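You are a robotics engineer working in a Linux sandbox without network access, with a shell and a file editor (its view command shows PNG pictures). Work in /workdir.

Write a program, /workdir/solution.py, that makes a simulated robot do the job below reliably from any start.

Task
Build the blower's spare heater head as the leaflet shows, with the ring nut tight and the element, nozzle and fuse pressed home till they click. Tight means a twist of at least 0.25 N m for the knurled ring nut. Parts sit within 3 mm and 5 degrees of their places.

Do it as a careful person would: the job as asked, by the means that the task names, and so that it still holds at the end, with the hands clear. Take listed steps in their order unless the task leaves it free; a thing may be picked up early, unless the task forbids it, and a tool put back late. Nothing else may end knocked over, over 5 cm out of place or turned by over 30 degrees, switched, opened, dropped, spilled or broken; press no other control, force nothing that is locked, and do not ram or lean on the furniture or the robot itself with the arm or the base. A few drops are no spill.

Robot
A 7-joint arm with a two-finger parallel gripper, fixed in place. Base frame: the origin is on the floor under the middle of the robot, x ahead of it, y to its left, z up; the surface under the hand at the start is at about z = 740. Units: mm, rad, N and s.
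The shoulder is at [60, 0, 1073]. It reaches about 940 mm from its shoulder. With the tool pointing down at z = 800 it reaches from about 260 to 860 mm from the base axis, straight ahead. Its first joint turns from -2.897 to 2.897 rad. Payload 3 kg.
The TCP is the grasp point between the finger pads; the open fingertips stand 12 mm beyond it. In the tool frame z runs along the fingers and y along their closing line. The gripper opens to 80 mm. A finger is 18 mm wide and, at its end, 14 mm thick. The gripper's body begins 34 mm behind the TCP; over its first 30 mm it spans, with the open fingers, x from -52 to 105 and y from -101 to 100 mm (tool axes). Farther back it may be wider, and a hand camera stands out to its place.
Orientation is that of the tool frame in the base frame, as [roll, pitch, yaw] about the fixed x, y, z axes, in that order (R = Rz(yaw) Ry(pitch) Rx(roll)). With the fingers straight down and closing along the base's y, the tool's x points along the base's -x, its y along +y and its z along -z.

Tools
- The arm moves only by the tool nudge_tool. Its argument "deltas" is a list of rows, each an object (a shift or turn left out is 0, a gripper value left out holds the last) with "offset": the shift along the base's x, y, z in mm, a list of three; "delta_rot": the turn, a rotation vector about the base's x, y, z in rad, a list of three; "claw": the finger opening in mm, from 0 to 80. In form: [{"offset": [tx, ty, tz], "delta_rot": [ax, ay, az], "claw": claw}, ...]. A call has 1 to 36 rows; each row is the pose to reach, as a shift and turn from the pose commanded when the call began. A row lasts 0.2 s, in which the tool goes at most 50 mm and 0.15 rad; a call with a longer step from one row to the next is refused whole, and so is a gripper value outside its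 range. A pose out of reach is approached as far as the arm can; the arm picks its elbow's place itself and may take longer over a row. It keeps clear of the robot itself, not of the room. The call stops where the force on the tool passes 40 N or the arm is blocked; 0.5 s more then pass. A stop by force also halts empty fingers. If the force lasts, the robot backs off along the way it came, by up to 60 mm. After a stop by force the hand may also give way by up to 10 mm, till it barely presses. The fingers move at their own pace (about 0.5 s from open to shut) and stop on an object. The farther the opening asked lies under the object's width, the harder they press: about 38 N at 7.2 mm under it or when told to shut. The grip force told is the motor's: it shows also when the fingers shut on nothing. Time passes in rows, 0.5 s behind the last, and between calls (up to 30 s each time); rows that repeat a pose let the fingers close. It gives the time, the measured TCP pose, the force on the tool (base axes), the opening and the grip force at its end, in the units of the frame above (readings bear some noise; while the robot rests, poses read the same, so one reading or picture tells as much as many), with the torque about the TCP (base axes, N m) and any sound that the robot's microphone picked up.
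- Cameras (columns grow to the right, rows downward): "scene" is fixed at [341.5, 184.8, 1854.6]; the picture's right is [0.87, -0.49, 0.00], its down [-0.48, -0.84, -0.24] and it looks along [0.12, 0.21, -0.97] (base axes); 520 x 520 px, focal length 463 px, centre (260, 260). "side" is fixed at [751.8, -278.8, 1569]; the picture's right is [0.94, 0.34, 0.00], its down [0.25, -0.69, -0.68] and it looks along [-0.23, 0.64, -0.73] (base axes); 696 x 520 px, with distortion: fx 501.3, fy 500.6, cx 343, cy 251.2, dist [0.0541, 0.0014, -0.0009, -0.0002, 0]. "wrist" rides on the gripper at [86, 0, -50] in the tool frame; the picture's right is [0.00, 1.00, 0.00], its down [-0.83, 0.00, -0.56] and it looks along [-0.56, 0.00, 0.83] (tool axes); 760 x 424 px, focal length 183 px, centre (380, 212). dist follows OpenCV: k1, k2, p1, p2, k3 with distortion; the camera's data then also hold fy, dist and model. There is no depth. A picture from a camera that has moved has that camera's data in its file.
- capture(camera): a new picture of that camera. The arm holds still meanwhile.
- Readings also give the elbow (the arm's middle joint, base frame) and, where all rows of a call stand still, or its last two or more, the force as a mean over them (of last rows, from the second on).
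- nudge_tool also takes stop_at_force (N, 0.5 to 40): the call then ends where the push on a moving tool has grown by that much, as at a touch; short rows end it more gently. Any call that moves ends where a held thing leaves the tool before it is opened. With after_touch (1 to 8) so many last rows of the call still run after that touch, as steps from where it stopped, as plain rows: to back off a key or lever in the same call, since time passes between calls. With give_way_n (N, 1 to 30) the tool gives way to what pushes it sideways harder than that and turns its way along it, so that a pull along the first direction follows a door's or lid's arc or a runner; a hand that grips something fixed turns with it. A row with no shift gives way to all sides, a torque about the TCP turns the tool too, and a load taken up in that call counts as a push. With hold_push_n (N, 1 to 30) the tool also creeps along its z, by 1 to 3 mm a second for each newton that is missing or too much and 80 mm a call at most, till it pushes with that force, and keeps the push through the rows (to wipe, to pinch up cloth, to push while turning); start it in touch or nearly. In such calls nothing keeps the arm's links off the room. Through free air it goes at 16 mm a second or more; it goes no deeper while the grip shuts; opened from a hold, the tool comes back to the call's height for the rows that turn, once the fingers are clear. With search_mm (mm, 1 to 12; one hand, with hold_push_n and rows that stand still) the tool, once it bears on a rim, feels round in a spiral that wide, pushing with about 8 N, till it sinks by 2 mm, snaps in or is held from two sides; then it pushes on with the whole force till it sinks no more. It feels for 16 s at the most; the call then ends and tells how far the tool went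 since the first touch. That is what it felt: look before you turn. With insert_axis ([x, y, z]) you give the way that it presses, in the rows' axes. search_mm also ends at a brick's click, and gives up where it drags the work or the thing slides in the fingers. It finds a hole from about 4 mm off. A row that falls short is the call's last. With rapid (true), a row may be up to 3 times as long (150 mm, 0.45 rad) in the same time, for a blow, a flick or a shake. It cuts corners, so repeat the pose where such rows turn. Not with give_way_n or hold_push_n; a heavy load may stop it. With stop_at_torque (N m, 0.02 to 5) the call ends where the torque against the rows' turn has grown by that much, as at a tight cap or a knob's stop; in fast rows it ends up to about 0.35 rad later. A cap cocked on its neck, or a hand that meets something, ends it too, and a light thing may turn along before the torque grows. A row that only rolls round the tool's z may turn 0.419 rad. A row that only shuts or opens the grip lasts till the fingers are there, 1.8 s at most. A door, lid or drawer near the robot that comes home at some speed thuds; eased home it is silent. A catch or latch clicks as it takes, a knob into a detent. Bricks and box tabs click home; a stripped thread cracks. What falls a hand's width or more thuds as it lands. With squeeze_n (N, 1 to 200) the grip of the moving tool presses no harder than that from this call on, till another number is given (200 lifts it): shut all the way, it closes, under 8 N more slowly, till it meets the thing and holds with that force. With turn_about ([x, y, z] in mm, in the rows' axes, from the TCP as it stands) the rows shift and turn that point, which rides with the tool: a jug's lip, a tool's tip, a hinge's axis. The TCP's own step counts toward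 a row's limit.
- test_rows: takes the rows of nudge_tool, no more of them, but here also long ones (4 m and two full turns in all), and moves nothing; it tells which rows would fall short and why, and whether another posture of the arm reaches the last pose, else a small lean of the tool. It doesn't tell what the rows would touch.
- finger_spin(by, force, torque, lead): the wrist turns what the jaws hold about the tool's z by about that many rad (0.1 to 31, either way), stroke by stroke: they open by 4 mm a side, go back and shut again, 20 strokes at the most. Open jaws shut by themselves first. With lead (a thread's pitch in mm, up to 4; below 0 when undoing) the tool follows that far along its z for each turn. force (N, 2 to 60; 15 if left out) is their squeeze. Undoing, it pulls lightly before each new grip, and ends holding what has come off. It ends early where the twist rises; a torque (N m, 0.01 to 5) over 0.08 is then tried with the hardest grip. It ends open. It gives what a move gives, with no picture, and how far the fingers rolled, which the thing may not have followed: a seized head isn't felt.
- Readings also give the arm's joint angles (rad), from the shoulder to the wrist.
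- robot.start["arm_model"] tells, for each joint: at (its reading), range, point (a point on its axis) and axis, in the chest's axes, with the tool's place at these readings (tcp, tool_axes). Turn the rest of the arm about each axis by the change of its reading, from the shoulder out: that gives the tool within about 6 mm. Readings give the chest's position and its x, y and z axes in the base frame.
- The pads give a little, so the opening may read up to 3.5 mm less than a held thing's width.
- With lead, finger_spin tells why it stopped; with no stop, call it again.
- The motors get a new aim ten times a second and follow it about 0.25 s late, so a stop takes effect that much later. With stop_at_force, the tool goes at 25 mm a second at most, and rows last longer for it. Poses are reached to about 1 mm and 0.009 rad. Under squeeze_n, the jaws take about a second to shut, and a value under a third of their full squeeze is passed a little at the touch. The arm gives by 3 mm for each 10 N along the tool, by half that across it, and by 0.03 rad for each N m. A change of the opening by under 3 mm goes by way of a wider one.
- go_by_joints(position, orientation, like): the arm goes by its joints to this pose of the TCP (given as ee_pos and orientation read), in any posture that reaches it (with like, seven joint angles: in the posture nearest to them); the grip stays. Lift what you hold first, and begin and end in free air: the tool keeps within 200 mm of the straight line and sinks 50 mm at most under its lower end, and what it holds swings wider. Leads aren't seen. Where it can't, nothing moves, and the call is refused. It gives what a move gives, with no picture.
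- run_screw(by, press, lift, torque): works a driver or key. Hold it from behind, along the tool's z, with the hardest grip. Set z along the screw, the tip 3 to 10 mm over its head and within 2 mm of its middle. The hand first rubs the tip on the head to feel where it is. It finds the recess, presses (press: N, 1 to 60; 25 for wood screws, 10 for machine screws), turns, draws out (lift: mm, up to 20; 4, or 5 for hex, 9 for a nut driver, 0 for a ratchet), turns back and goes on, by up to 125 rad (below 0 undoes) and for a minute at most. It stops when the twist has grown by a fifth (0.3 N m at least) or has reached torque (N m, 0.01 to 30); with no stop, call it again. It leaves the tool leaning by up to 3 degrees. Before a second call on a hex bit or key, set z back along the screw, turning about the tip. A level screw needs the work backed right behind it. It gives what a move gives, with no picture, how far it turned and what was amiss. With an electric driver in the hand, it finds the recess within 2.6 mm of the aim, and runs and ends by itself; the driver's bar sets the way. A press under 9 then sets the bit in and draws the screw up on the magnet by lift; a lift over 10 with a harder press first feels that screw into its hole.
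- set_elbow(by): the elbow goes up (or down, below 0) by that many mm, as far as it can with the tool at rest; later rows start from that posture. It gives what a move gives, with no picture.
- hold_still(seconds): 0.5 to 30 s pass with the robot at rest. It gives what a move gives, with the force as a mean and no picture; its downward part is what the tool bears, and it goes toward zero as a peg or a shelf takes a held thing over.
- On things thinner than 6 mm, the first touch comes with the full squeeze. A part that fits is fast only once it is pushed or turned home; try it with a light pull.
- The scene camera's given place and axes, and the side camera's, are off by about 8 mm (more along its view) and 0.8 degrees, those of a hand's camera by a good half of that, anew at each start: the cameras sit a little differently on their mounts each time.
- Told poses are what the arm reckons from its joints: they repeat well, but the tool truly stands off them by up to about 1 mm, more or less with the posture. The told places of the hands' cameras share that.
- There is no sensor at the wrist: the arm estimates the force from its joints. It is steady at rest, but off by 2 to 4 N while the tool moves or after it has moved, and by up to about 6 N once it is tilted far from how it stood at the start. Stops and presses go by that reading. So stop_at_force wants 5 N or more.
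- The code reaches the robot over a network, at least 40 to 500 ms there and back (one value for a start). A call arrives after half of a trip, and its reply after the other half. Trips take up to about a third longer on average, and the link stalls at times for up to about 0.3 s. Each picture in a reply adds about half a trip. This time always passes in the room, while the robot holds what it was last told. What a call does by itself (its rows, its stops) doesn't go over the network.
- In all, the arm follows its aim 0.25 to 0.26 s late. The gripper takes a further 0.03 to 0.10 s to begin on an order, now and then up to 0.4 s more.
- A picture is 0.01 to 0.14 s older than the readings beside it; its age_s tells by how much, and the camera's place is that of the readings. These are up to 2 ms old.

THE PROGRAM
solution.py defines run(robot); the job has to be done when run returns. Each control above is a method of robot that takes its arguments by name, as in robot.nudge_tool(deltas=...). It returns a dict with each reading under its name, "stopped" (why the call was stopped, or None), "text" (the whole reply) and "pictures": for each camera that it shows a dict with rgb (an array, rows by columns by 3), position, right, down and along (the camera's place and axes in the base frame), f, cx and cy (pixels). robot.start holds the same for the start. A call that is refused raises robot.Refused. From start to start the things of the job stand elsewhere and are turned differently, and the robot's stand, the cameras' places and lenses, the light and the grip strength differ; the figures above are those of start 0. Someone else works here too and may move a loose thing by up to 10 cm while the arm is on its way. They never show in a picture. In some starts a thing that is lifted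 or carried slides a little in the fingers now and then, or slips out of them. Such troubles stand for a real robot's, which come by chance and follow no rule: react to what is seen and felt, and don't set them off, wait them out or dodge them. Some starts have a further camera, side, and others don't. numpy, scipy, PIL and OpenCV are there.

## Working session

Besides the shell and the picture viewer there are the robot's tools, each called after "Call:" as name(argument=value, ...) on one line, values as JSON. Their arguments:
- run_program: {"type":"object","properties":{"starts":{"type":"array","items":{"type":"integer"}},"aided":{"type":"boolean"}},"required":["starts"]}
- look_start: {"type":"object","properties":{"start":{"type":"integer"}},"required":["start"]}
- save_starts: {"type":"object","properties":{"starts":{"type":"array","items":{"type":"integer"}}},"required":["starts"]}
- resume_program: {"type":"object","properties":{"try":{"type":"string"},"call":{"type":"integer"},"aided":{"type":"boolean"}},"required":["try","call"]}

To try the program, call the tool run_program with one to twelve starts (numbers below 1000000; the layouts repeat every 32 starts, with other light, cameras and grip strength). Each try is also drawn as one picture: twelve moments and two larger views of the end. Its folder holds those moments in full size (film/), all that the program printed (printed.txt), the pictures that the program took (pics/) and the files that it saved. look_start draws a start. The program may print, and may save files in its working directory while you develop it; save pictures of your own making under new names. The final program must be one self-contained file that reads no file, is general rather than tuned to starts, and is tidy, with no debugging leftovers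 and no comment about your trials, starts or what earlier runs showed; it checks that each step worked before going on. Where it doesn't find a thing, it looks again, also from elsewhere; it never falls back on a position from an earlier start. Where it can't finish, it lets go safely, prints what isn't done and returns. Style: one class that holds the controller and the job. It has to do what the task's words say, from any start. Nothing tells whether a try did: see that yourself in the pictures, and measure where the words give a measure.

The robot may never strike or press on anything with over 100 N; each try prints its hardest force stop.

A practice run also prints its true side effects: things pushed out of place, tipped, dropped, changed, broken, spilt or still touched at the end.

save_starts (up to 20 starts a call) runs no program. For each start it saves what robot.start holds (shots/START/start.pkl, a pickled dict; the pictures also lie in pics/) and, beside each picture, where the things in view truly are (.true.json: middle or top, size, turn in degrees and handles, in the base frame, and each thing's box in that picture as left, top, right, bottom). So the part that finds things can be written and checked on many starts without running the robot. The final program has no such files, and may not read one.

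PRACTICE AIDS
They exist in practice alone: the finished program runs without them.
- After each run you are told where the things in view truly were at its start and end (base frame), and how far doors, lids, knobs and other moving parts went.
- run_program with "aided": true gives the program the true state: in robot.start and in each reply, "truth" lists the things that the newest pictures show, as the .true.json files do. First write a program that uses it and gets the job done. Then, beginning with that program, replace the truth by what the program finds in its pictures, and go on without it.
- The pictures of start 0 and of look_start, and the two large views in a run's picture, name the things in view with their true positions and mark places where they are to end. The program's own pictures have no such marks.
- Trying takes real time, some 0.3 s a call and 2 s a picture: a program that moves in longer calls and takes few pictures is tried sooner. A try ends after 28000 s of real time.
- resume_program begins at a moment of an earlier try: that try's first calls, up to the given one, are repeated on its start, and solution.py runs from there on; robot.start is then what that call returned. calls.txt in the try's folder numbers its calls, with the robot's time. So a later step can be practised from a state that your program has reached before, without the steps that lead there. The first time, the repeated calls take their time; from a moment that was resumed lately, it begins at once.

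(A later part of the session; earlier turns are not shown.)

```bash
cd /workdir && cat src/b2_arm.py src/c_table.py
```

```text
# ---------------------------------------------------------------- the hand and the arm

def hand_solids(opening):
    """The gripper with its fingers, cable box and camera, in the tool frame."""
    solids = [block([0, 0, -47], [20.5, 101, 13]), block([0, 0, -84], [28, 101, 24]),
              block([-39.1, 0, -59], [11.1, 20, 21]),
              block([92.3, 0, -60.5], [9.5, 13, 11.5], [0, -0.597, 0]),
              block([55, 0, -77.5], [26, 7, 7], [0, -0.443, 0])]
    for s in (-1, 1):
        solids += [block([0, s * (opening / 2 + 7), 1], [9, 7, 11]),
                   block([0, s * (opening / 2 + 15), -22], [10.5, 12, 12])]
    return solids


def hand_points(opening):
    points = []
    for solid in hand_solids(opening):
        cells = grid(*(np.linspace(-1, 1, 2 + int(h // 7)) for h in solid.half))
        points.append(cells[np.abs(cells).max(1) == 1] * solid.half @ solid.R.T + solid.p)
    return np.vstack(points)


def make_arm(start):
    """Joint axes and enclosing spheres (link, centre, radius) at the starting posture."""
    model = start["arm_model"]
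    chest = np.array(start["chest position"], float)
    point, axis = np.array(model["point"]) + chest, unit(np.array(model["axis"], float))
    tcp = np.array(model["tcp"]) + chest
    R = Rotation.from_matrix(np.array(model["tool_axes"]).T).as_matrix()
    wrist, forearm, pitch = point[5], axis[4], axis[5]
    spheres = [(3, point[3], 85), (5, wrist, 56)]
    spheres += [(4, wrist - back * forearm + side * pitch, radius) for back, side, radius in
                ((320, 0, 66), (255, 0, 62), (200, 30, 62), (135, 65, 50), (70, 80, 52), (0, 45, 58), (0, 85, 60))]
    spheres += [(6, tcp - back * R[:, 2], 52) for back in (140, 175, 210, 250)]
    links, centres, radii = map(np.array, zip(*spheres))
    return Record(at=np.array(model["at"]), range=np.array(model["range"]), point=point, axis=axis, tcp=tcp, R=R,
                  links=links, centres=centres, radii=radii.astype(float), shoulder=point[0],
                  cross=np.cross(np.eye(3), axis[:, None, :]))


def link_motions(arm, q):
    """How each link has turned and shifted from the starting posture, for many postures."""
    R, t, turns, shifts = np.eye(3), np.zeros(3), [], []
    for k, angle in enumerate((q - arm.at).T[..., None, None]):
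        step = np.eye(3) + np.sin(angle) * arm.cross[k] + (1 - np.cos(angle)) * (arm.cross[k] @ arm.cross[k])
        t = t + (R @ (arm.point[k] - step @ arm.point[k])[..., None])[..., 0]
        R = R @ step
        turns.append(R)
        shifts.append(t)
    return np.stack(turns, 1), np.stack(shifts, 1)


def tool_poses(arm, q):
    R, t = link_motions(arm, q)
    return R[:, 6] @ arm.tcp + t[:, 6], R[:, 6] @ arm.R


def arm_spheres(arm, q):
    R, t = link_motions(arm, q)
    return np.einsum("nsij,sj->nsi", R[:, arm.links], arm.centres) + t[:, arm.links]


def solve_arm(arm, q, p, R, rounds=5):
    """Postures near q that reach the tool poses with the elbow up, and by how much they miss."""
    low, high = arm.range.T
    weight = np.array([1, 1, 0.25, 1, 1, 1, 1])
    for k in range(rounds + 1):
        turns, shifts = link_motions(arm, q)
        tcp = turns[:, 6] @ arm.tcp + shifts[:, 6]
        error = np.hstack([(p - tcp) / 400, rot_vector(R @ (turns[:, 6] @ arm.R).swapaxes(1, 2))])
        if k == rounds:
            return q, 400 * np.linalg.norm(error, axis=1)
        axes = np.einsum("nkij,kj->nki", turns, arm.axis)
        points = np.einsum("nkij,kj->nki", turns, arm.point) + shifts
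        J = np.concatenate([np.cross(axes, tcp[:, None] - points) / 400, axes], 2).swapaxes(1, 2)
        settle = np.zeros_like(q)
        settle[:, 2] = -0.25 * q[:, 2] * (k < rounds - 2)
        wanted = error - (J @ settle[..., None])[..., 0]
        JW = J * weight
        step = settle + (JW.swapaxes(1, 2) @ np.linalg.solve(
            JW @ J.swapaxes(1, 2) + 1e-3 * np.eye(6), wanted[..., None]))[..., 0]
        q = np.clip(q + step / np.maximum(np.abs(step).max(1, keepdims=True) / 0.5, 1), low, high)


def joint_room(arm, q):
    """The least distance of any joint from its limits; a nearly straight elbow counts as a limit."""
    low, high = arm.range.T.copy()
    low[3] = 0.55
    return np.minimum(q - low, high - q).min(-1)


def settle_arm(arm, q, p, R, rounds):
    q, miss = solve_arm(arm, q, p, R, rounds)
    return q, np.where((miss < 1) & (np.abs(q[:, 2]) < 0.3), joint_room(arm, q), -1)


def to_polar(arm, p, R):
    """Tool poses as bearing, radius, height, lean (a level rotation vector) and twist."""
    d = p - arm.shoulder
    bearing = np.arctan2(d[..., 1], d[..., 0])
    axis = np.cross(-UP, R[..., 2])
    lean = unit(axis) * np.arctan2(np.linalg.norm(axis, axis=-1), -R[..., 2, 2])[..., None]
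    upright = rot(-lean) @ R @ TOOL_DOWN
    middle = -arm.range[6].mean()
    twist = wrap(np.arctan2(upright[..., 1, 0], upright[..., 0, 0]) - bearing - middle) + middle
    lean = (rot_z(-bearing) @ lean[..., None])[..., 0]
    return np.stack([bearing, np.hypot(d[..., 0], d[..., 1]), p[..., 2], lean[..., 0], lean[..., 1], twist], -1)


def from_polar(arm, c):
    flat = c.reshape(-1, 6)
    p = at_height(arm.shoulder, 0) + flat[:, 1:2] * heading(flat[:, 0]) + flat[:, 2:3] * UP
    R = rot_z(flat[:, 0]) @ rot(flat[:, 3:] * [1, 1, 0]) @ rot_z(flat[:, 5]) @ TOOL_DOWN
    return p.reshape(c.shape[:-1] + (3,)), R.reshape(c.shape[:-1] + (3, 3))


def postures(arm, p, R):
    """Postures for tool poses and their room to the joint limits (-1 where the pose is out of reach).

    They are those that the arm comes to from an easy upright one, unless a flipped wrist does much better.
    """
    goal = to_polar(arm, p, R)
    easy = goal * [1, 0, 0, 0, 0, 1] + [0, 480, 1000, 0, 0, 0]
    q = np.tile([0.0, 0.0, 0.0, 2.2, 0.0, 0.94, 0.0], (len(p), 1))
    q[:, 0], q[:, 6] = goal[:, 0], -goal[:, 5]
    for t in (0, 0.25, 0.5, 0.75):
        q, _ = solve_arm(arm, q, *from_polar(arm, easy + t * (goal - easy)), rounds=2)
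    q, slack = settle_arm(arm, q, p, R, 8)
    for side in (-1, 1):
        poor = np.flatnonzero((slack < 0.2) & (R[:, 2, 2] > -0.85))
        if len(poor):
            seed = np.tile([0.0, 0.7, 0.0, 1.8, 2.1 * side, 0.9, 0.4 * side], (len(poor), 1))
            seed[:, 0] = goal[poor, 0]
            other, room = settle_arm(arm, seed, p[poor], R[poor], 14)
            better = room > slack[poor] + 0.1
            q[poor[better]], slack[poor[better]] = other[better], room[better]
    return q, slack


# ---------------------------------------------------------------- the table and the hand camera

def hand_mask(view, mount, opening, load=()):
    """1 where the hand camera sees past the gripper and the convex pieces of its load."""
    camera = Record(o=mount.p, A=mount.R, K=view.K)
    free = np.ones(view.log.shape[:2], np.uint8)
    clouds = [grid(*[(-1, 1)] * 3) * (solid.half + 0.5) + solid.p for solid in hand_solids(opening)[5:]]
    for cloud in clouds + list(load):
        pixels = np.clip(project(camera, cloud), -3000, 3000)
        cv2.fillConvexPoly(free, cv2.convexHull(pixels.astype(np.int32)), 0)
    free[int(project(camera, np.array([22.0, 0, -33]))[1]):] = 0
    return cv2.erode(free, np.ones((7, 7)), borderValue=0).astype(np.float32)


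def plan_tones(view, points):
    pixels = project(view, points)
    return tones(sample(view.log, pixels)), sample(view.free, pixels) > 0.99


def table_tone(view, points):
    """The commonest greyish colour that the view shows at those points."""
    t, seen = plan_tones(view, points)
    t = t[seen & (np.abs(t[..., 1:]) < 0.2).all(-1)]
    if len(t) < 20:
        return np.median(tones(view.log[::8, ::8]).reshape(-1, 3), 0)
    near = (np.abs(t - t[::1 + len(t) // 200, None]) < [0.15, 0.03, 0.03]).all(2)
    return np.median(t[near[near.sum(1).argmax()]], 0)


def like_table(t):
    return np.clip(1.5 * (1.1 - np.linalg.norm(t / [0.35, 0.07, 0.07], axis=-1)), -1, 1)


def like_board(t):
    return np.clip((np.minimum(-t[..., 1], -t[..., 2]) - 0.07) / 0.06, 0, 1)


def find_table(views, centre, yaws, slack, cell):
    """The frame of the rectangle that best holds the table's colour; x points away from the robot."""
    size, band = (TABLE_HALF // cell).astype(int) * 2 + 1, int(60 // cell) * 2
    found = []
    for yaw in yaws:
        points = plan_points(centre, yaw, TABLE_HALF + slack + 70, cell)
        votes = np.zeros(points.shape[:2], np.float32)
        for view in views:
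            t, seen = plan_tones(view, points)
            votes += np.maximum(like_table(t - view.tone), 2 * like_board(t - view.tone) - 1) * seen
        inner, middle, outer = (cv2.boxFilter(votes, -1, (size + k * band)[::-1].tolist(), normalize=False,
                                              borderType=cv2.BORDER_CONSTANT) for k in (-1, 0, 1))
        score = 3 * middle - outer - 0.9 * inner
        found.append((score.max(), points.reshape(-1, 3)[score.argmax()], yaw))
    _, centre, yaw = max(found, key=lambda f: f[0])
    return pose(centre, rot_z(yaw if centre @ heading(yaw) > 0 else yaw + np.pi))


def mount_camera(views, mount):
    for view in views:
        camera = compose(view.tool, mount)
        view.o, view.A = camera.p, camera.R


def table_marks(view, points, cell):
    """The fine pattern of the bare table on a level grid, and where the view shows it well."""
    t, seen = plan_tones(view, points)
    d = points - view.o
    plain = like_table(cv2.GaussianBlur(t, (0, 0), 3 / cell) - view.tone) > 0
    good = seen & plain & (np.hypot(d[..., 0], d[..., 1]) < -1.15 * d[..., 2])
    pattern = cv2.GaussianBlur(t[..., 0], (0, 0), 1.2) - cv2.GaussianBlur(t[..., 0], (0, 0), 5)
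    return pattern, cv2.erode((good & (pattern < 0.06)).astype(np.uint8), np.ones((25, 25)), borderValue=0)


def peak_offset(before, peak, after):
    return 0.5 * (before - after) / np.minimum(before - 2 * peak + after, -1e-9)


def match_marks(a, b, reach, half=10):
    """Grid places (row, column) of the same marks in two patterns."""
    both, edge = a[1] & b[1], half + reach + 1
    both[:edge] = both[-edge:] = both[:, :edge] = both[:, -edge:] = 0
    corners = cv2.goodFeaturesToTrack(a[0], 80, 0.01, 12, mask=both, blockSize=7)
    pairs = []
    for x, y in [] if corners is None else corners[:, 0].astype(int):
        fit = cv2.matchTemplate(b[0][y - edge + 1:y + edge, x - edge + 1:x + edge],
                                a[0][y - half:y + half + 1, x - half:x + half + 1], cv2.TM_CCOEFF_NORMED)
        j, i = np.unravel_index(fit.argmax(), fit.shape)
        if fit[j, i] > 0.72 and 0 < min(i, j) and max(i, j) < 2 * reach:
            pairs.append([[y, x], [y + j - reach + peak_offset(*fit[j - 1:j + 2, i]),
                                   x + i - reach + peak_offset(*fit[j, i - 1:i + 2])]])
    return np.array(pairs).reshape(-1, 2, 2)


def align_by_marks(views, mount, points, slack, give):
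    """The hand camera's pose on the tool that makes the table's marks agree between the views."""
    def shifted(x):
        return compose(pose(x[:3], rot(x[3:] / 100)), mount)

    def misfit(x):
        mount_camera(views, shifted(x))
        gaps = [(onto_level(a, pa, TABLE_Z) - onto_level(b, pb, TABLE_Z))[:, :2].ravel() for a, pa, b, pb in pairs]
        return np.concatenate(gaps + [x / np.repeat([give, 3], 3)])

    steps = np.array([points[1, 0], points[0, 1]]) - points[0, 0]
    cell, x, pairs = np.linalg.norm(steps[0]), np.zeros(6), []
    mount_camera(views, mount)
    marks = [table_marks(view, points, cell) for view in views]
    for i, j in itertools.combinations(range(len(views)), 2):
        places = points[0, 0] + match_marks(marks[i], marks[j], int(slack / cell)) @ steps
        pairs.append((views[i], project(views[i], places[:, 0]), views[j], project(views[j], places[:, 1])))
    for scale in (2.0, 0.4):
        x = least_squares(misfit, x, loss="cauchy", f_scale=scale).x
    return shifted(x)


def align_by_fingers(views, mount):
    """The hand camera's place on the tool that puts the wide open fingers where the views show them."""
    lines = np.array([[(8.78, 40.5, 9.61), (8.78, 47, 9.61)], [(8.78, 49.38, -4), (8.78, 49.38, 7.5)],
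                      [(8.78, 54.36, -4), (8.78, 54.36, 7.5)], [(9.28, 57.08, -8.71), (10.28, 63.58, -19.71)],
                      [(6.5, 48.19, -5.65), (-6.5, 48.19, -5.65)], [(-8.82, 42, -5.42), (-8.82, 46.5, -5.42)],
                      [(10.48, 65.19, -24), (10.48, 65.19, -30)]])
    fingers = Record(edges=np.vstack([segment(a * [1, side, 1], b * [1, side, 1], 7) for a, b in lines for side in (-1, 1)]),
                     walls=[], inner=[], core=np.zeros((1, 3)))
    views = [Record(o=mount.p, A=mount.R, K=view.K, soft=view.soft, free=np.ones_like(view.free)) for view in views]
    fit = fit_outline(fingers, pose(np.zeros(3)), views, [1.5, 1.5, 1.5, 1e-4, 1e-4, 1e-4])
    return compose(inverse(fit.frame), mount) if fit.support > 0.5 else mount


def calibrate(views, mount, points):
    for slack, give in ((22, 20.0), (5, 0.01)):
        mount = align_by_fingers(views, align_by_marks(views, mount, points, slack, give))
    mount_camera(views, mount)
    return mount
```

```bash
cd /workdir && cat src/d_find.py src/f_control.py
```

```text
# ---------------------------------------------------------------- finding things by their colours

def colour_map(view, colour):
    """How much each pixel looks like the named colour, measured against the table's."""
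    if colour not in view.maps:
        view.maps[colour] = colour_votes(tones(view.log) - view.tone, colour).astype(np.float32)
    return view.maps[colour]


def colour_votes(t, colour):
    light, red, blue = np.moveaxis(t, -1, 0)
    if colour == "light":
        return np.clip(light, -1, 0.6)
    measure = {"green": like_board(t),
               "pale": np.minimum(light / 0.3 + 0.1, 3 - np.abs(red - blue - 0.1) / 0.09),
               "tan": np.minimum((red - blue - 0.15) / 0.2, red / 0.05 + 1),
               "amber": np.minimum((red - blue - 0.4) / 0.3, (0.62 - red) / 0.2),
               "copper": np.minimum((red - blue - 0.4) / 0.3, (red - 0.24) / 0.14),
               "blue": (blue - red - 0.2) / 0.35}[colour]
    return np.clip(measure, 0, 1)


def make_layers(views, points):
    """A function that gives the views' mean vote for a colour at some height over a level grid."""
    steps = np.array([points[0, 1], points[1, 0]]) - points[0, 0]

    def warp(view, image, z):
        H = view.K @ view.A.T @ np.array([*steps, points[0, 0] + z * UP - view.o]).T
        return cv2.warpPerspective(image, H, points.shape[1::-1], flags=cv2.INTER_LINEAR | cv2.WARP_INVERSE_MAP)

    @functools.lru_cache(maxsize=None)
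    def weights(z):
        found = []
        for view in views:
            d = (points + z * UP - view.o).astype(np.float32)
            steep = d[..., 2] ** 2 / (d * d).sum(2) * (d @ view.A[:, 2] > 0)
            found.append(warp(view, view.free, z) * np.maximum(steep - 0.2, 0))
        return np.array(found) / (sum(found) + 0.12)

    @functools.lru_cache(maxsize=None)
    def layer(colour, z):
        return sum(w * warp(view, colour_map(view, colour), z) for w, view in zip(weights(z), views))

    return layer


def propose(thing, layer, points, floors, solids, count):
    """The likeliest places of a thing on the grid, as (score, pose), leaving out those within solids."""
    steps = np.array([points[1, 0], points[0, 1]]) - points[0, 0]
    rows, columns = points.shape[:2]
    found = []
    for (R, lift, probes), floor in itertools.product(thing.postures, floors):
        middle = R @ thing.core.mean(0) * [1, 1, 0]
        score = np.zeros((rows, columns), np.float32)
        for colour, weight, places in probes:
            for place in places @ R.T - middle:
                i, j = np.rint(steps @ place / (steps[0] @ steps[0])).astype(int)
                if abs(i) < rows and abs(j) < columns:
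                    votes = layer(colour, 4 * round((place[2] + lift + floor) / 4))
                    score[max(-i, 0):rows - i, max(-j, 0):columns - j] += (
                        weight / len(places) * votes[max(i, 0):rows + i, max(j, 0):columns + j])
        peaks = np.flatnonzero((score == cv2.dilate(score, np.ones((7, 7)))) & (score > 0.15))
        peaks = peaks[np.argsort(-score.flat[peaks])[:60]]
        feet = points.reshape(-1, 3)[peaks] - middle + (lift + floor) * UP
        free = clearance(solids, feet[:, None] + thing.core @ R.T) > 2
        found += [(float(s), pose(p, R)) for s, p in zip(score.flat[peaks][free][:count], feet[free])]
    chosen = []
    for score, frame in sorted(found, key=lambda f: -f[0]):
        if len(chosen) < count and all(gap(frame, other) > 30 for _, other in chosen):
            chosen.append((score, frame))
    return chosen


# ---------------------------------------------------------------- fitting outlines

def outline(thing, frame, view, solids):
    """Points and tangents of the thing's edges and silhouette that the view should show."""
    eye = (view.o - frame.p) @ frame.R
    edges = [thing.edges]
    for a, b in thing.walls:
        count = int((b[1] - a[1]) / 4)
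        cosine = (a[0] + (a[0] - b[0]) / (b[1] - a[1]) * (a[1] - eye[2])) / max(np.hypot(*eye[:2]), 1e-6)
        for side in (-1, 1) if count > 1 and abs(cosine) < 0.95 else ():
            out = heading(np.arctan2(eye[1], eye[0]) + side * np.arccos(cosine))
            edges.append(segment(a[0] * out + a[1] * UP, b[0] * out + b[1] * UP, count + 2)[1:-1])
    edges = np.vstack(edges)
    edges = edges[~hidden(thing.inner, eye, edges[:, :3], -0.5)]
    points, tangents = edges[:, :3] @ frame.R.T + frame.p, edges[:, 3:] @ frame.R.T
    shown = (sample(view.free, project(view, points)) > 0.99) & ~hidden(solids, view.o, points, -0.6)
    return points[shown], tangents[shown]


def edge_profiles(view, pixels, normals, offsets):
    """How crisp an edge (0 to 1) crosses each normal at those offsets, which are half a pixel apart."""
    wider = np.r_[offsets[0] - 0.5, offsets, offsets[-1] + 0.5]
    line = pixels[:, None] + wider[:, None] * normals[:, None]
    along = normals[:, None, ::-1] * [1, -1]
    colours = sum(sample(view.soft, line + k * along) for k in (-1, 0, 1)) / 3
    step = tones(colours[:, 2:] - colours[:, :-2]) / (colours.mean((1, 2))[:, None, None] + 15)
    strength = np.linalg.norm(step * [1, 0.6, 0.6], axis=2)
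    return strength / (strength + 0.07)


def fit_outline(thing, frame, views, spread, solids=(), pivot=None):
    """The pose near `frame` that puts the thing's outline on edges, and how well the pictures bear it out.

    `spread` holds the likely shifts and turns, along and about the axes of `pivot`.
    """
    pivot = pivot or pose(frame.p + frame.R @ thing.core.mean(0))
    moves = np.kron(np.eye(2), pivot.R) * spread
    x, dice = np.zeros(6), np.random.default_rng(0)

    def moved(x):
        shift, turn = np.split(moves @ x, 2)
        return pose(pivot.p + shift + rot(turn) @ (frame.p - pivot.p), rot(turn) @ frame.R)

    def measure(x, scale):
        """Per outline point: pixels gained for each unit of x, the edge profile and the tolerance."""
        rows, now = [], moved(x)
        for view in views:
            points, tangents = outline(thing, now, view, solids)
            pixels = project(view, points)
            normals = unit(project(view, points + tangents) - pixels)[:, ::-1] * [1, -1]
            pull = np.stack([((project(view, points + 0.1 * d) - pixels) * normals).sum(1) / 0.1 for d in np.eye(3)], 1)
            J = np.hstack([pull, np.cross(points - pivot.p - moves[:3] @ x, pull)]) @ moves
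            rows.append((view, pixels, normals, J, np.hypot(0.45, 0.35 * np.linalg.norm(pull, axis=1))))
        J, tolerance = np.vstack([row[3] for row in rows]), np.concatenate([row[4] for row in rows])
        if len(J) < 12:
            return None
        reach = np.ceil(np.clip(2.2 * scale * np.percentile(np.linalg.norm(J, axis=1), 80), 4, 40))
        offsets = np.arange(-reach, reach + 0.1, 0.5)
        crisp = np.vstack([edge_profiles(*row[:3], offsets) for row in rows])
        return J, offsets, crisp, tolerance, [len(row[1]) for row in rows]

    for scale in (1.0, 0.4, 0, 0, 0, 0, 0):
        seen = measure(x, scale)
        if seen is None:
            return Record(frame=frame, support=0.0, least=0.0, count=0)
        J, offsets, crisp, tolerance, counts = seen
        if scale:
            step = np.zeros(6)
            for width in scale * np.array([1, 0.5, 0.25, 0.12]):
                blur = max(1.0, 0.6 * width * np.median(np.linalg.norm(J, axis=1)))
                ridges = ndimage.gaussian_filter1d(crisp, blur) - 0.7 * ndimage.gaussian_filter1d(crisp, 3 * blur + 3)
                trials = step + width * np.vstack([np.zeros(6), dice.normal(size=(500, 6))])
                index = np.clip(np.rint(2 * (trials @ J.T - offsets[0])), 0, len(offsets) - 1).astype(int)
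                gain = ridges[np.arange(len(J)), index].mean(1) - 0.0015 * ((x + trials) ** 2).sum(1)
                step = trials[gain.argmax()]
        else:
            before, peak, after = crisp[:, :-2], crisp[:, 1:-1], crisp[:, 2:]
            place = offsets[1:-1] + 0.5 * np.clip(peak_offset(before, peak, after), -0.5, 0.5)
            worth = peak * (peak >= before) * (peak > after) * np.exp(-(place / tolerance[:, None]) ** 2 / 4.5)
            best = np.arange(len(J)), worth.argmax(1)
            weight = (worth[best] * peak[best] / tolerance ** 2)[:, None]
            step = np.linalg.solve(J.T @ (weight * J) + 4 * np.eye(6), (weight * J).T @ place[best] - 4 * x)
        x = x + step
    by_view = [part.mean() for part in np.split(worth[best], np.cumsum(counts)) if len(part) >= 0.5 * max(counts)]
    return Record(frame=moved(x), support=worth[best].mean(), least=min(by_view), count=len(J))


# ---------------------------------------------------------------- the controller and the job

class Trouble(Exception):
    """A step can't be finished."""


class HeaterHead:
    """Moves the arm, keeps track of the things on the table and builds the heater head."""

    def __init__(self, robot):
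        self.robot = robot
        self.arm = make_arm(robot.start)
        self.clicks = 0                             # how many parts have clicked home and stayed there
        self.note(robot.start)
        self.aim, self.doubt = self.tool, 0.3       # the commanded pose, and its variance
        self.opening = self.width
        first = make_view(robot.start["pictures"]["wrist"])
        self.mount = compose(inverse(self.tool), pose(first.o, first.A))
        self.table = None
        self.things = {}                            # name: pose of its foot
        self.last_seen = {}                         # name: where a thing was before it went missing
        self.fitted = []
        self.held = self.grip = None                # the part in the hand and its pose in the tool frame

    # ---- readings and plain moves

    def note(self, reply):
        self.tool = pose(reply["ee_pos"], Rotation.from_euler("xyz", reply["orientation"]).as_matrix())
        self.joints = np.array(reply["joint angles"], float)
        self.force = np.array(reply["wrist_force"], float)
        self.torque = np.array(reply["ft_torque"], float)
        self.width = reply["width"]
        return self.listen(reply)

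    def listen(self, reply):
        for line in reply["text"].splitlines():
            if line.startswith("heard"):
                self.clicks += line.count("snap") - line.count("pop")
        return reply

    def send(self, poses, opening=None, free=True, **options):
        """Goes through tool poses; False if the arm was stopped. `free`: nothing bears on the tool."""
        for first in range(0, len(poses), 36):
            part = poses[first:first + 36]
            rows = [{"offset": (goal.p - self.aim.p).tolist(),
                     "delta_rot": rot_vector(goal.R @ self.aim.R.T).tolist()} for goal in part]
            if opening is not None:
                self.opening = opening
                rows = [dict(row, claw=float(opening)) for row in rows]
            reply = self.note(self.robot.nudge_tool(deltas=rows, **options))
            if reply["stopped"] or "out of reach" in reply["text"]:
                self.resume_from([self.aim] + part, "row's line" in reply["text"])
                return False
            self.aim = part[-1]
        if free:
            gain = self.doubt / (self.doubt + 0.25)
            self.doubt = self.doubt * (1 - gain) + 0.004
            self.aim = between(self.aim, self.tool, gain)
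        return True

    def resume_from(self, path, on_path):
        """Works out where a stopped call has left the commanded pose."""
        self.aim = self.tool
        if on_path:
            self.aim = min((between(a, b, t) for a, b in zip(path, path[1:]) for t in np.linspace(0, 1, 11)),
                           key=lambda place: gap(place, self.tool))
        self.doubt += 0.2 if on_path else 1.0

    def line(self, goal, step=30.0, **options):
        """A straight move at `step` mm a row."""
        count = int(np.ceil(max(np.linalg.norm(goal.p - self.aim.p) / step,
                                np.linalg.norm(rot_vector(goal.R @ self.aim.R.T)) / 0.1, 1)))
        return self.send([between(self.aim, goal, k / count) for k in range(1, count + 1)] + [goal], **options)

    def shift(self, by, step=30.0, **options):
        return self.line(pose(self.aim.p + by, self.aim.R), step, **options)

    def set_fingers(self, opening, **options):
        self.send([self.aim], opening, free=False, **options)

    def rest(self, seconds=0.5):
        self.note(self.robot.hold_still(seconds=seconds))

    # ---- keeping clear

    def solids(self, skip=()):
        return [solid for name, frame in self.things.items() if name not in skip
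                for solid in placed(frame, SHAPES[name].solids)]

    def obstacles(self, skip=()):
        """The table, the walls and shelf round it, the robot's base and the things that are known."""
        deep, wide = TABLE_HALF
        room = [block([0, 0, -50], [deep, wide, 50]), block([deep + 485, 0, 0], [500, 3000, 3000]),
                block([0, wide + 485, 0], [3000, 500, 3000]), block([300, -wide - 560, 0], [600, 500, 3000])]
        if "leaflet" not in self.things:
            room.append(block([0, 0, 0], [deep, wide, 265]))
        return placed(self.table, room) + [column(self.arm.shoulder, 130, 600, 1183)] + self.solids(skip)

    def room(self, p, R, q, solids, opening=None, load=None):
        """Clearance of the hand, its load and the arm from the solids, for many poses."""
        points = hand_points(self.width if opening is None else opening)
        if load is not None:
            points = np.vstack([points, load])
        return np.minimum(clearance(solids, p[:, None] + points @ R.swapaxes(1, 2)),
                          clearance(solids, arm_spheres(self.arm, q), self.arm.radii))

    def load(self):
        return None if self.held is None else SHAPES[self.held].skin @ self.grip.R.T + self.grip.p

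    def follow(self, p, R, first):
        """The postures that the arm would take along a path, or None if it can't follow it."""
        q, track = first[None], []
        for k in range(len(p)):
            q, miss = solve_arm(self.arm, q, p[k:k + 1], R[k:k + 1], rounds=3)
            if miss[0] > 3:
                return None
            track.append(q[0])
        return np.array(track)

    def routes(self, goal):
        """Ways to the goal as rows of poses: up, round the robot and down; the shortest first."""
        ends = np.array([to_polar(self.arm, end.p, end.R) for end in (self.aim, goal)])
        found = {}
        for height, radius, lean in itertools.product(
                (0, 860, 920, 980, 1040, 1100, 1150), (1000, 700, 580, 450), (1, 0)):
            raised = ends.copy()
            raised[:, 2] = np.maximum(ends[:, 2], height)
            drawn = raised * [1, 1, 1, lean, lean, 1]
            drawn[:, 1] = np.clip(ends[:, 1], 330, radius)
            for corners in ([raised[0], drawn[0], drawn[1], raised[1]], [drawn[0], drawn[1]]):
                corners = np.array([ends[0], *corners, ends[1]])
                legs = np.diff(corners, axis=0)
                far = np.maximum(corners[1:, 1], corners[:-1, 1])
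                counts = np.ceil(np.maximum(
                    np.linalg.norm([legs[:, 0] * far, legs[:, 1], legs[:, 2]], axis=0) / 36,
                    (np.abs(legs[:, 0] + legs[:, 5]) + np.linalg.norm(legs[:, 3:5], axis=1)
                     + np.abs(legs[:, 0]) * np.linalg.norm(ends[:, 3:5], axis=1).max()) / 0.135) - 1e-6)
                rows = [a + leg * min(k / n, 1) for a, leg, n in zip(corners, legs, counts.astype(int)) if n
                        for k in range(1, n + 2)]
                rows = np.array(rows or [ends[1]])
                found[rows.round(2).tobytes()] = rows
        return [from_polar(self.arm, rows) for rows in sorted(found.values(), key=len)]

    def plan_route(self, goal, opening=None):
        """The shortest route that keeps well clear, else the clearest; None if all of them touch."""
        solids, best, best_lack = self.obstacles(), None, 20.0
        opening = max(self.width, opening or 0)
        for p, R in self.routes(goal):
            p, R = np.vstack([self.aim.p, p]), np.concatenate([self.aim.R[None], R])
            q = self.follow(p, R, self.joints)
            if q is None:
                continue
            room = self.room(p, R, q, solids, opening, self.load())
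            run = np.r_[0, np.cumsum(np.linalg.norm(np.diff(p, axis=0), axis=1))]
            wanted = np.minimum(26, np.minimum(room[0] + 0.1 * run, room[-1] + 0.1 * (run[-1] - run)) - 1)
            lack = (wanted - room).max() + 10 * max(0.0, min(0.08, *joint_room(self.arm, q[[0, -1]]))
                                                    - joint_room(self.arm, q).min())
            if lack < best_lack and room.min() > min(5, room[0] - 1, room[-1] - 1):
                best, best_lack = [pose(*row) for row in zip(p[1:], R[1:])], lack
                if lack <= 0:
                    break
        return best

    def travel(self, goal, opening=None):
        """Goes to a pose through free air; False if there is no way or the arm was stopped."""
        route = self.plan_route(goal, opening)
        if route is None and self.change_posture(goal):
            route = self.plan_route(goal, opening)
        return route is not None and self.send(route, opening) and gap(self.tool, goal) < 6

    def change_posture(self, goal):
        """Rises and swings the joints into the posture from which rows can reach the goal."""
        q, slack = postures(self.arm, goal.p[None], goal.R[None])
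        ends = np.array([to_polar(self.arm, end.p, end.R) for end in (goal, self.aim)])
        for radius, height in ((600, 1060), (520, 1130)) if slack[0] > 0 else ():
            raised = ends.copy()
            raised[:, 1], raised[:, 2] = radius, height
            there, here = (pose(*from_polar(self.arm, end)) for end in raised)
            wanted, route = self.follow(*from_polar(self.arm, np.linspace(ends[0], raised[0], 12)), q[0]), self.plan_route(here)
            if wanted is None or route is None or not self.send(route):
                continue
            swept = np.linspace(self.joints, wanted[-1], 30)
            if self.room(*tool_poses(self.arm, swept), swept, self.obstacles(), load=self.load()).min() < 30:
                continue
            try:
                reply = self.robot.go_by_joints(position=there.p.tolist(), like=wanted[-1].tolist(),
                                                orientation=Rotation.from_matrix(there.R).as_euler("xyz").tolist())
            except self.robot.Refused:
                continue
            self.note(reply)
            self.resume_from([there, there], not reply["stopped"])
            return not reply["stopped"]
        return False

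    # ---- looking

    def glance(self):
        """A picture from the hand camera, with the arm at rest."""
        self.rest()
        view = make_view(self.listen(self.robot.capture(camera="wrist"))["pictures"]["wrist"])
        load = [piece @ self.grip.R.T + self.grip.p for piece in SHAPES[self.held].pieces] if self.held else []
        view.tool, view.free = self.tool, hand_mask(view, self.mount, self.width, load)
        mount_camera([view], self.mount)
        view.tone = table_tone(view, self.table_points(20.0))
        return view

    def measure_grip(self, view):
        """Sees how the held part sits in the fingers, where it may have slid or swung; False if it isn't seen."""
        own = Record(o=self.mount.p, A=self.mount.R, K=view.K, soft=view.soft, free=hand_mask(view, self.mount, self.width))
        down = -UP @ self.tool.R * [1, 0, 1]

        def attempt(guess, shift, turn):
            spread = np.array([shift, 0.1, shift, 0.002, turn, 1e-5])
            return fit_outline(SHAPES[self.held], guess, [own], spread, pivot=pose(np.zeros(3)))

        found = attempt(self.grip, 0.5, 0.008)
        for swings in ([0], [-0.7, -0.4, -0.18, 0.18, 0.4, 0.7]):
            guesses = [compose(pose(slide * down, rot([0, angle, 0])), self.grip) for angle in swings
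                       for slide in np.arange(0, min(SHAPES[self.held].length + 5, 40), 6)]
            slid = max((attempt(guess, 2.5, 0.05) for guess in guesses), key=lambda other: other.support)
            if slid.support > found.support + 0.07:
                found = attempt(slid.frame, 1.0, 0.015)
            if found.support > 0.48:
                break
        if found.support > SEEN:
            self.grip = found.frame
        return found.support > SEEN

    def holds(self, name):
        return -7 < self.width - FITTINGS[name].width < 2.5

    def table_points(self, cell):
        return plan_points(self.table.p, yaw_of(self.table), TABLE_HALF - 10, cell)

    def look_at(self, spot, height, side, slant, opening=None):
        """A picture of a spot from about that height over it, with the camera toward `side` + pi."""
        options = grid(side + np.linspace(-np.pi, np.pi, 16, endpoint=False), (-0.25, 0.0, 0.25, 0.5),
                       (0, 30, 70, 140), (0, 70, 150))
        R = np.array([tool_axes(a, lean) for a, lean, _, _ in options])
        inward = unit(at_height(self.arm.shoulder, spot[2]) - spot)
        eye = spot + (height + options[:, 2:3]) * UP - slant * height * heading(options[:, 0]) + options[:, 3:] * inward
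        p = eye - R @ self.mount.p
        q, slack = postures(self.arm, p, R)
        room = self.room(p, R, q, self.obstacles(), load=self.load())
        seen = np.einsum("ni,nij->nj", spot - eye, R @ self.mount.R)
        below = np.arctan2(seen[:, 1], seen[:, 2])
        cost = (np.abs(options[:, 0] - side) + options[:, 2] / 70 + options[:, 3] / 100
                + 2 * np.abs(below + 0.15) + 3 * np.maximum(0.3 - slack, 0))
        cost[(room < 20) | (slack < 0.08) | (np.abs(below + 0.2) > 0.4)] = np.inf
        for k in np.argsort(cost)[:4]:
            if np.isfinite(cost[k]) and self.travel(pose(p[k], R[k]), opening):
                return self.glance()
        return None

    def bearing(self, point):
        d = point - self.arm.shoulder
        return np.arctan2(d[1], d[0])

    def first_look(self):
        """Finds the table roughly in the pictures taken at the start."""
        views = [make_view(picture) for picture in self.robot.start["pictures"].values()]
        ahead = plan_points(self.arm.shoulder, 0.0, 850, 12.0)
        ahead = ahead[(np.abs(np.linalg.norm(ahead - at_height(self.arm.shoulder, TABLE_Z), axis=2) - 600) < 250)
                      & (ahead[..., 0] > 100)]
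        for name, view in zip(self.robot.start["pictures"], views):
            if name == "wrist":
                view.free = hand_mask(view, self.mount, self.width)
            view.tone = table_tone(view, ahead)
        rough = find_table(views, self.tool.p, np.radians(np.arange(-90, 90, 3)), 700, 20.0)
        self.table = find_table(views, rough.p, yaw_of(rough) + np.radians(np.arange(-3, 3.1, 0.5)), 40, 5.0)

    def survey_views(self, opening=None, shift=0.0):
        """Pictures of the whole table from above everything that stands on it."""
        across = np.array([-390, -130, 130, 390]) * -np.sign((self.tool.p - self.table.p) @ self.table.R[:, 1] + 0.1)
        views = []
        for x, y, twist in [(-200, y, 0.5) for y in across] + [(20, y, 2.5) for y in across[::-1]]:
            spot = self.table.p + self.table.R @ [x - shift, y + shift, 0]
            views.append(self.look_at(spot, 350, self.bearing(spot) + twist, 0.1, opening))
        return [view for view in views if view is not None]
```

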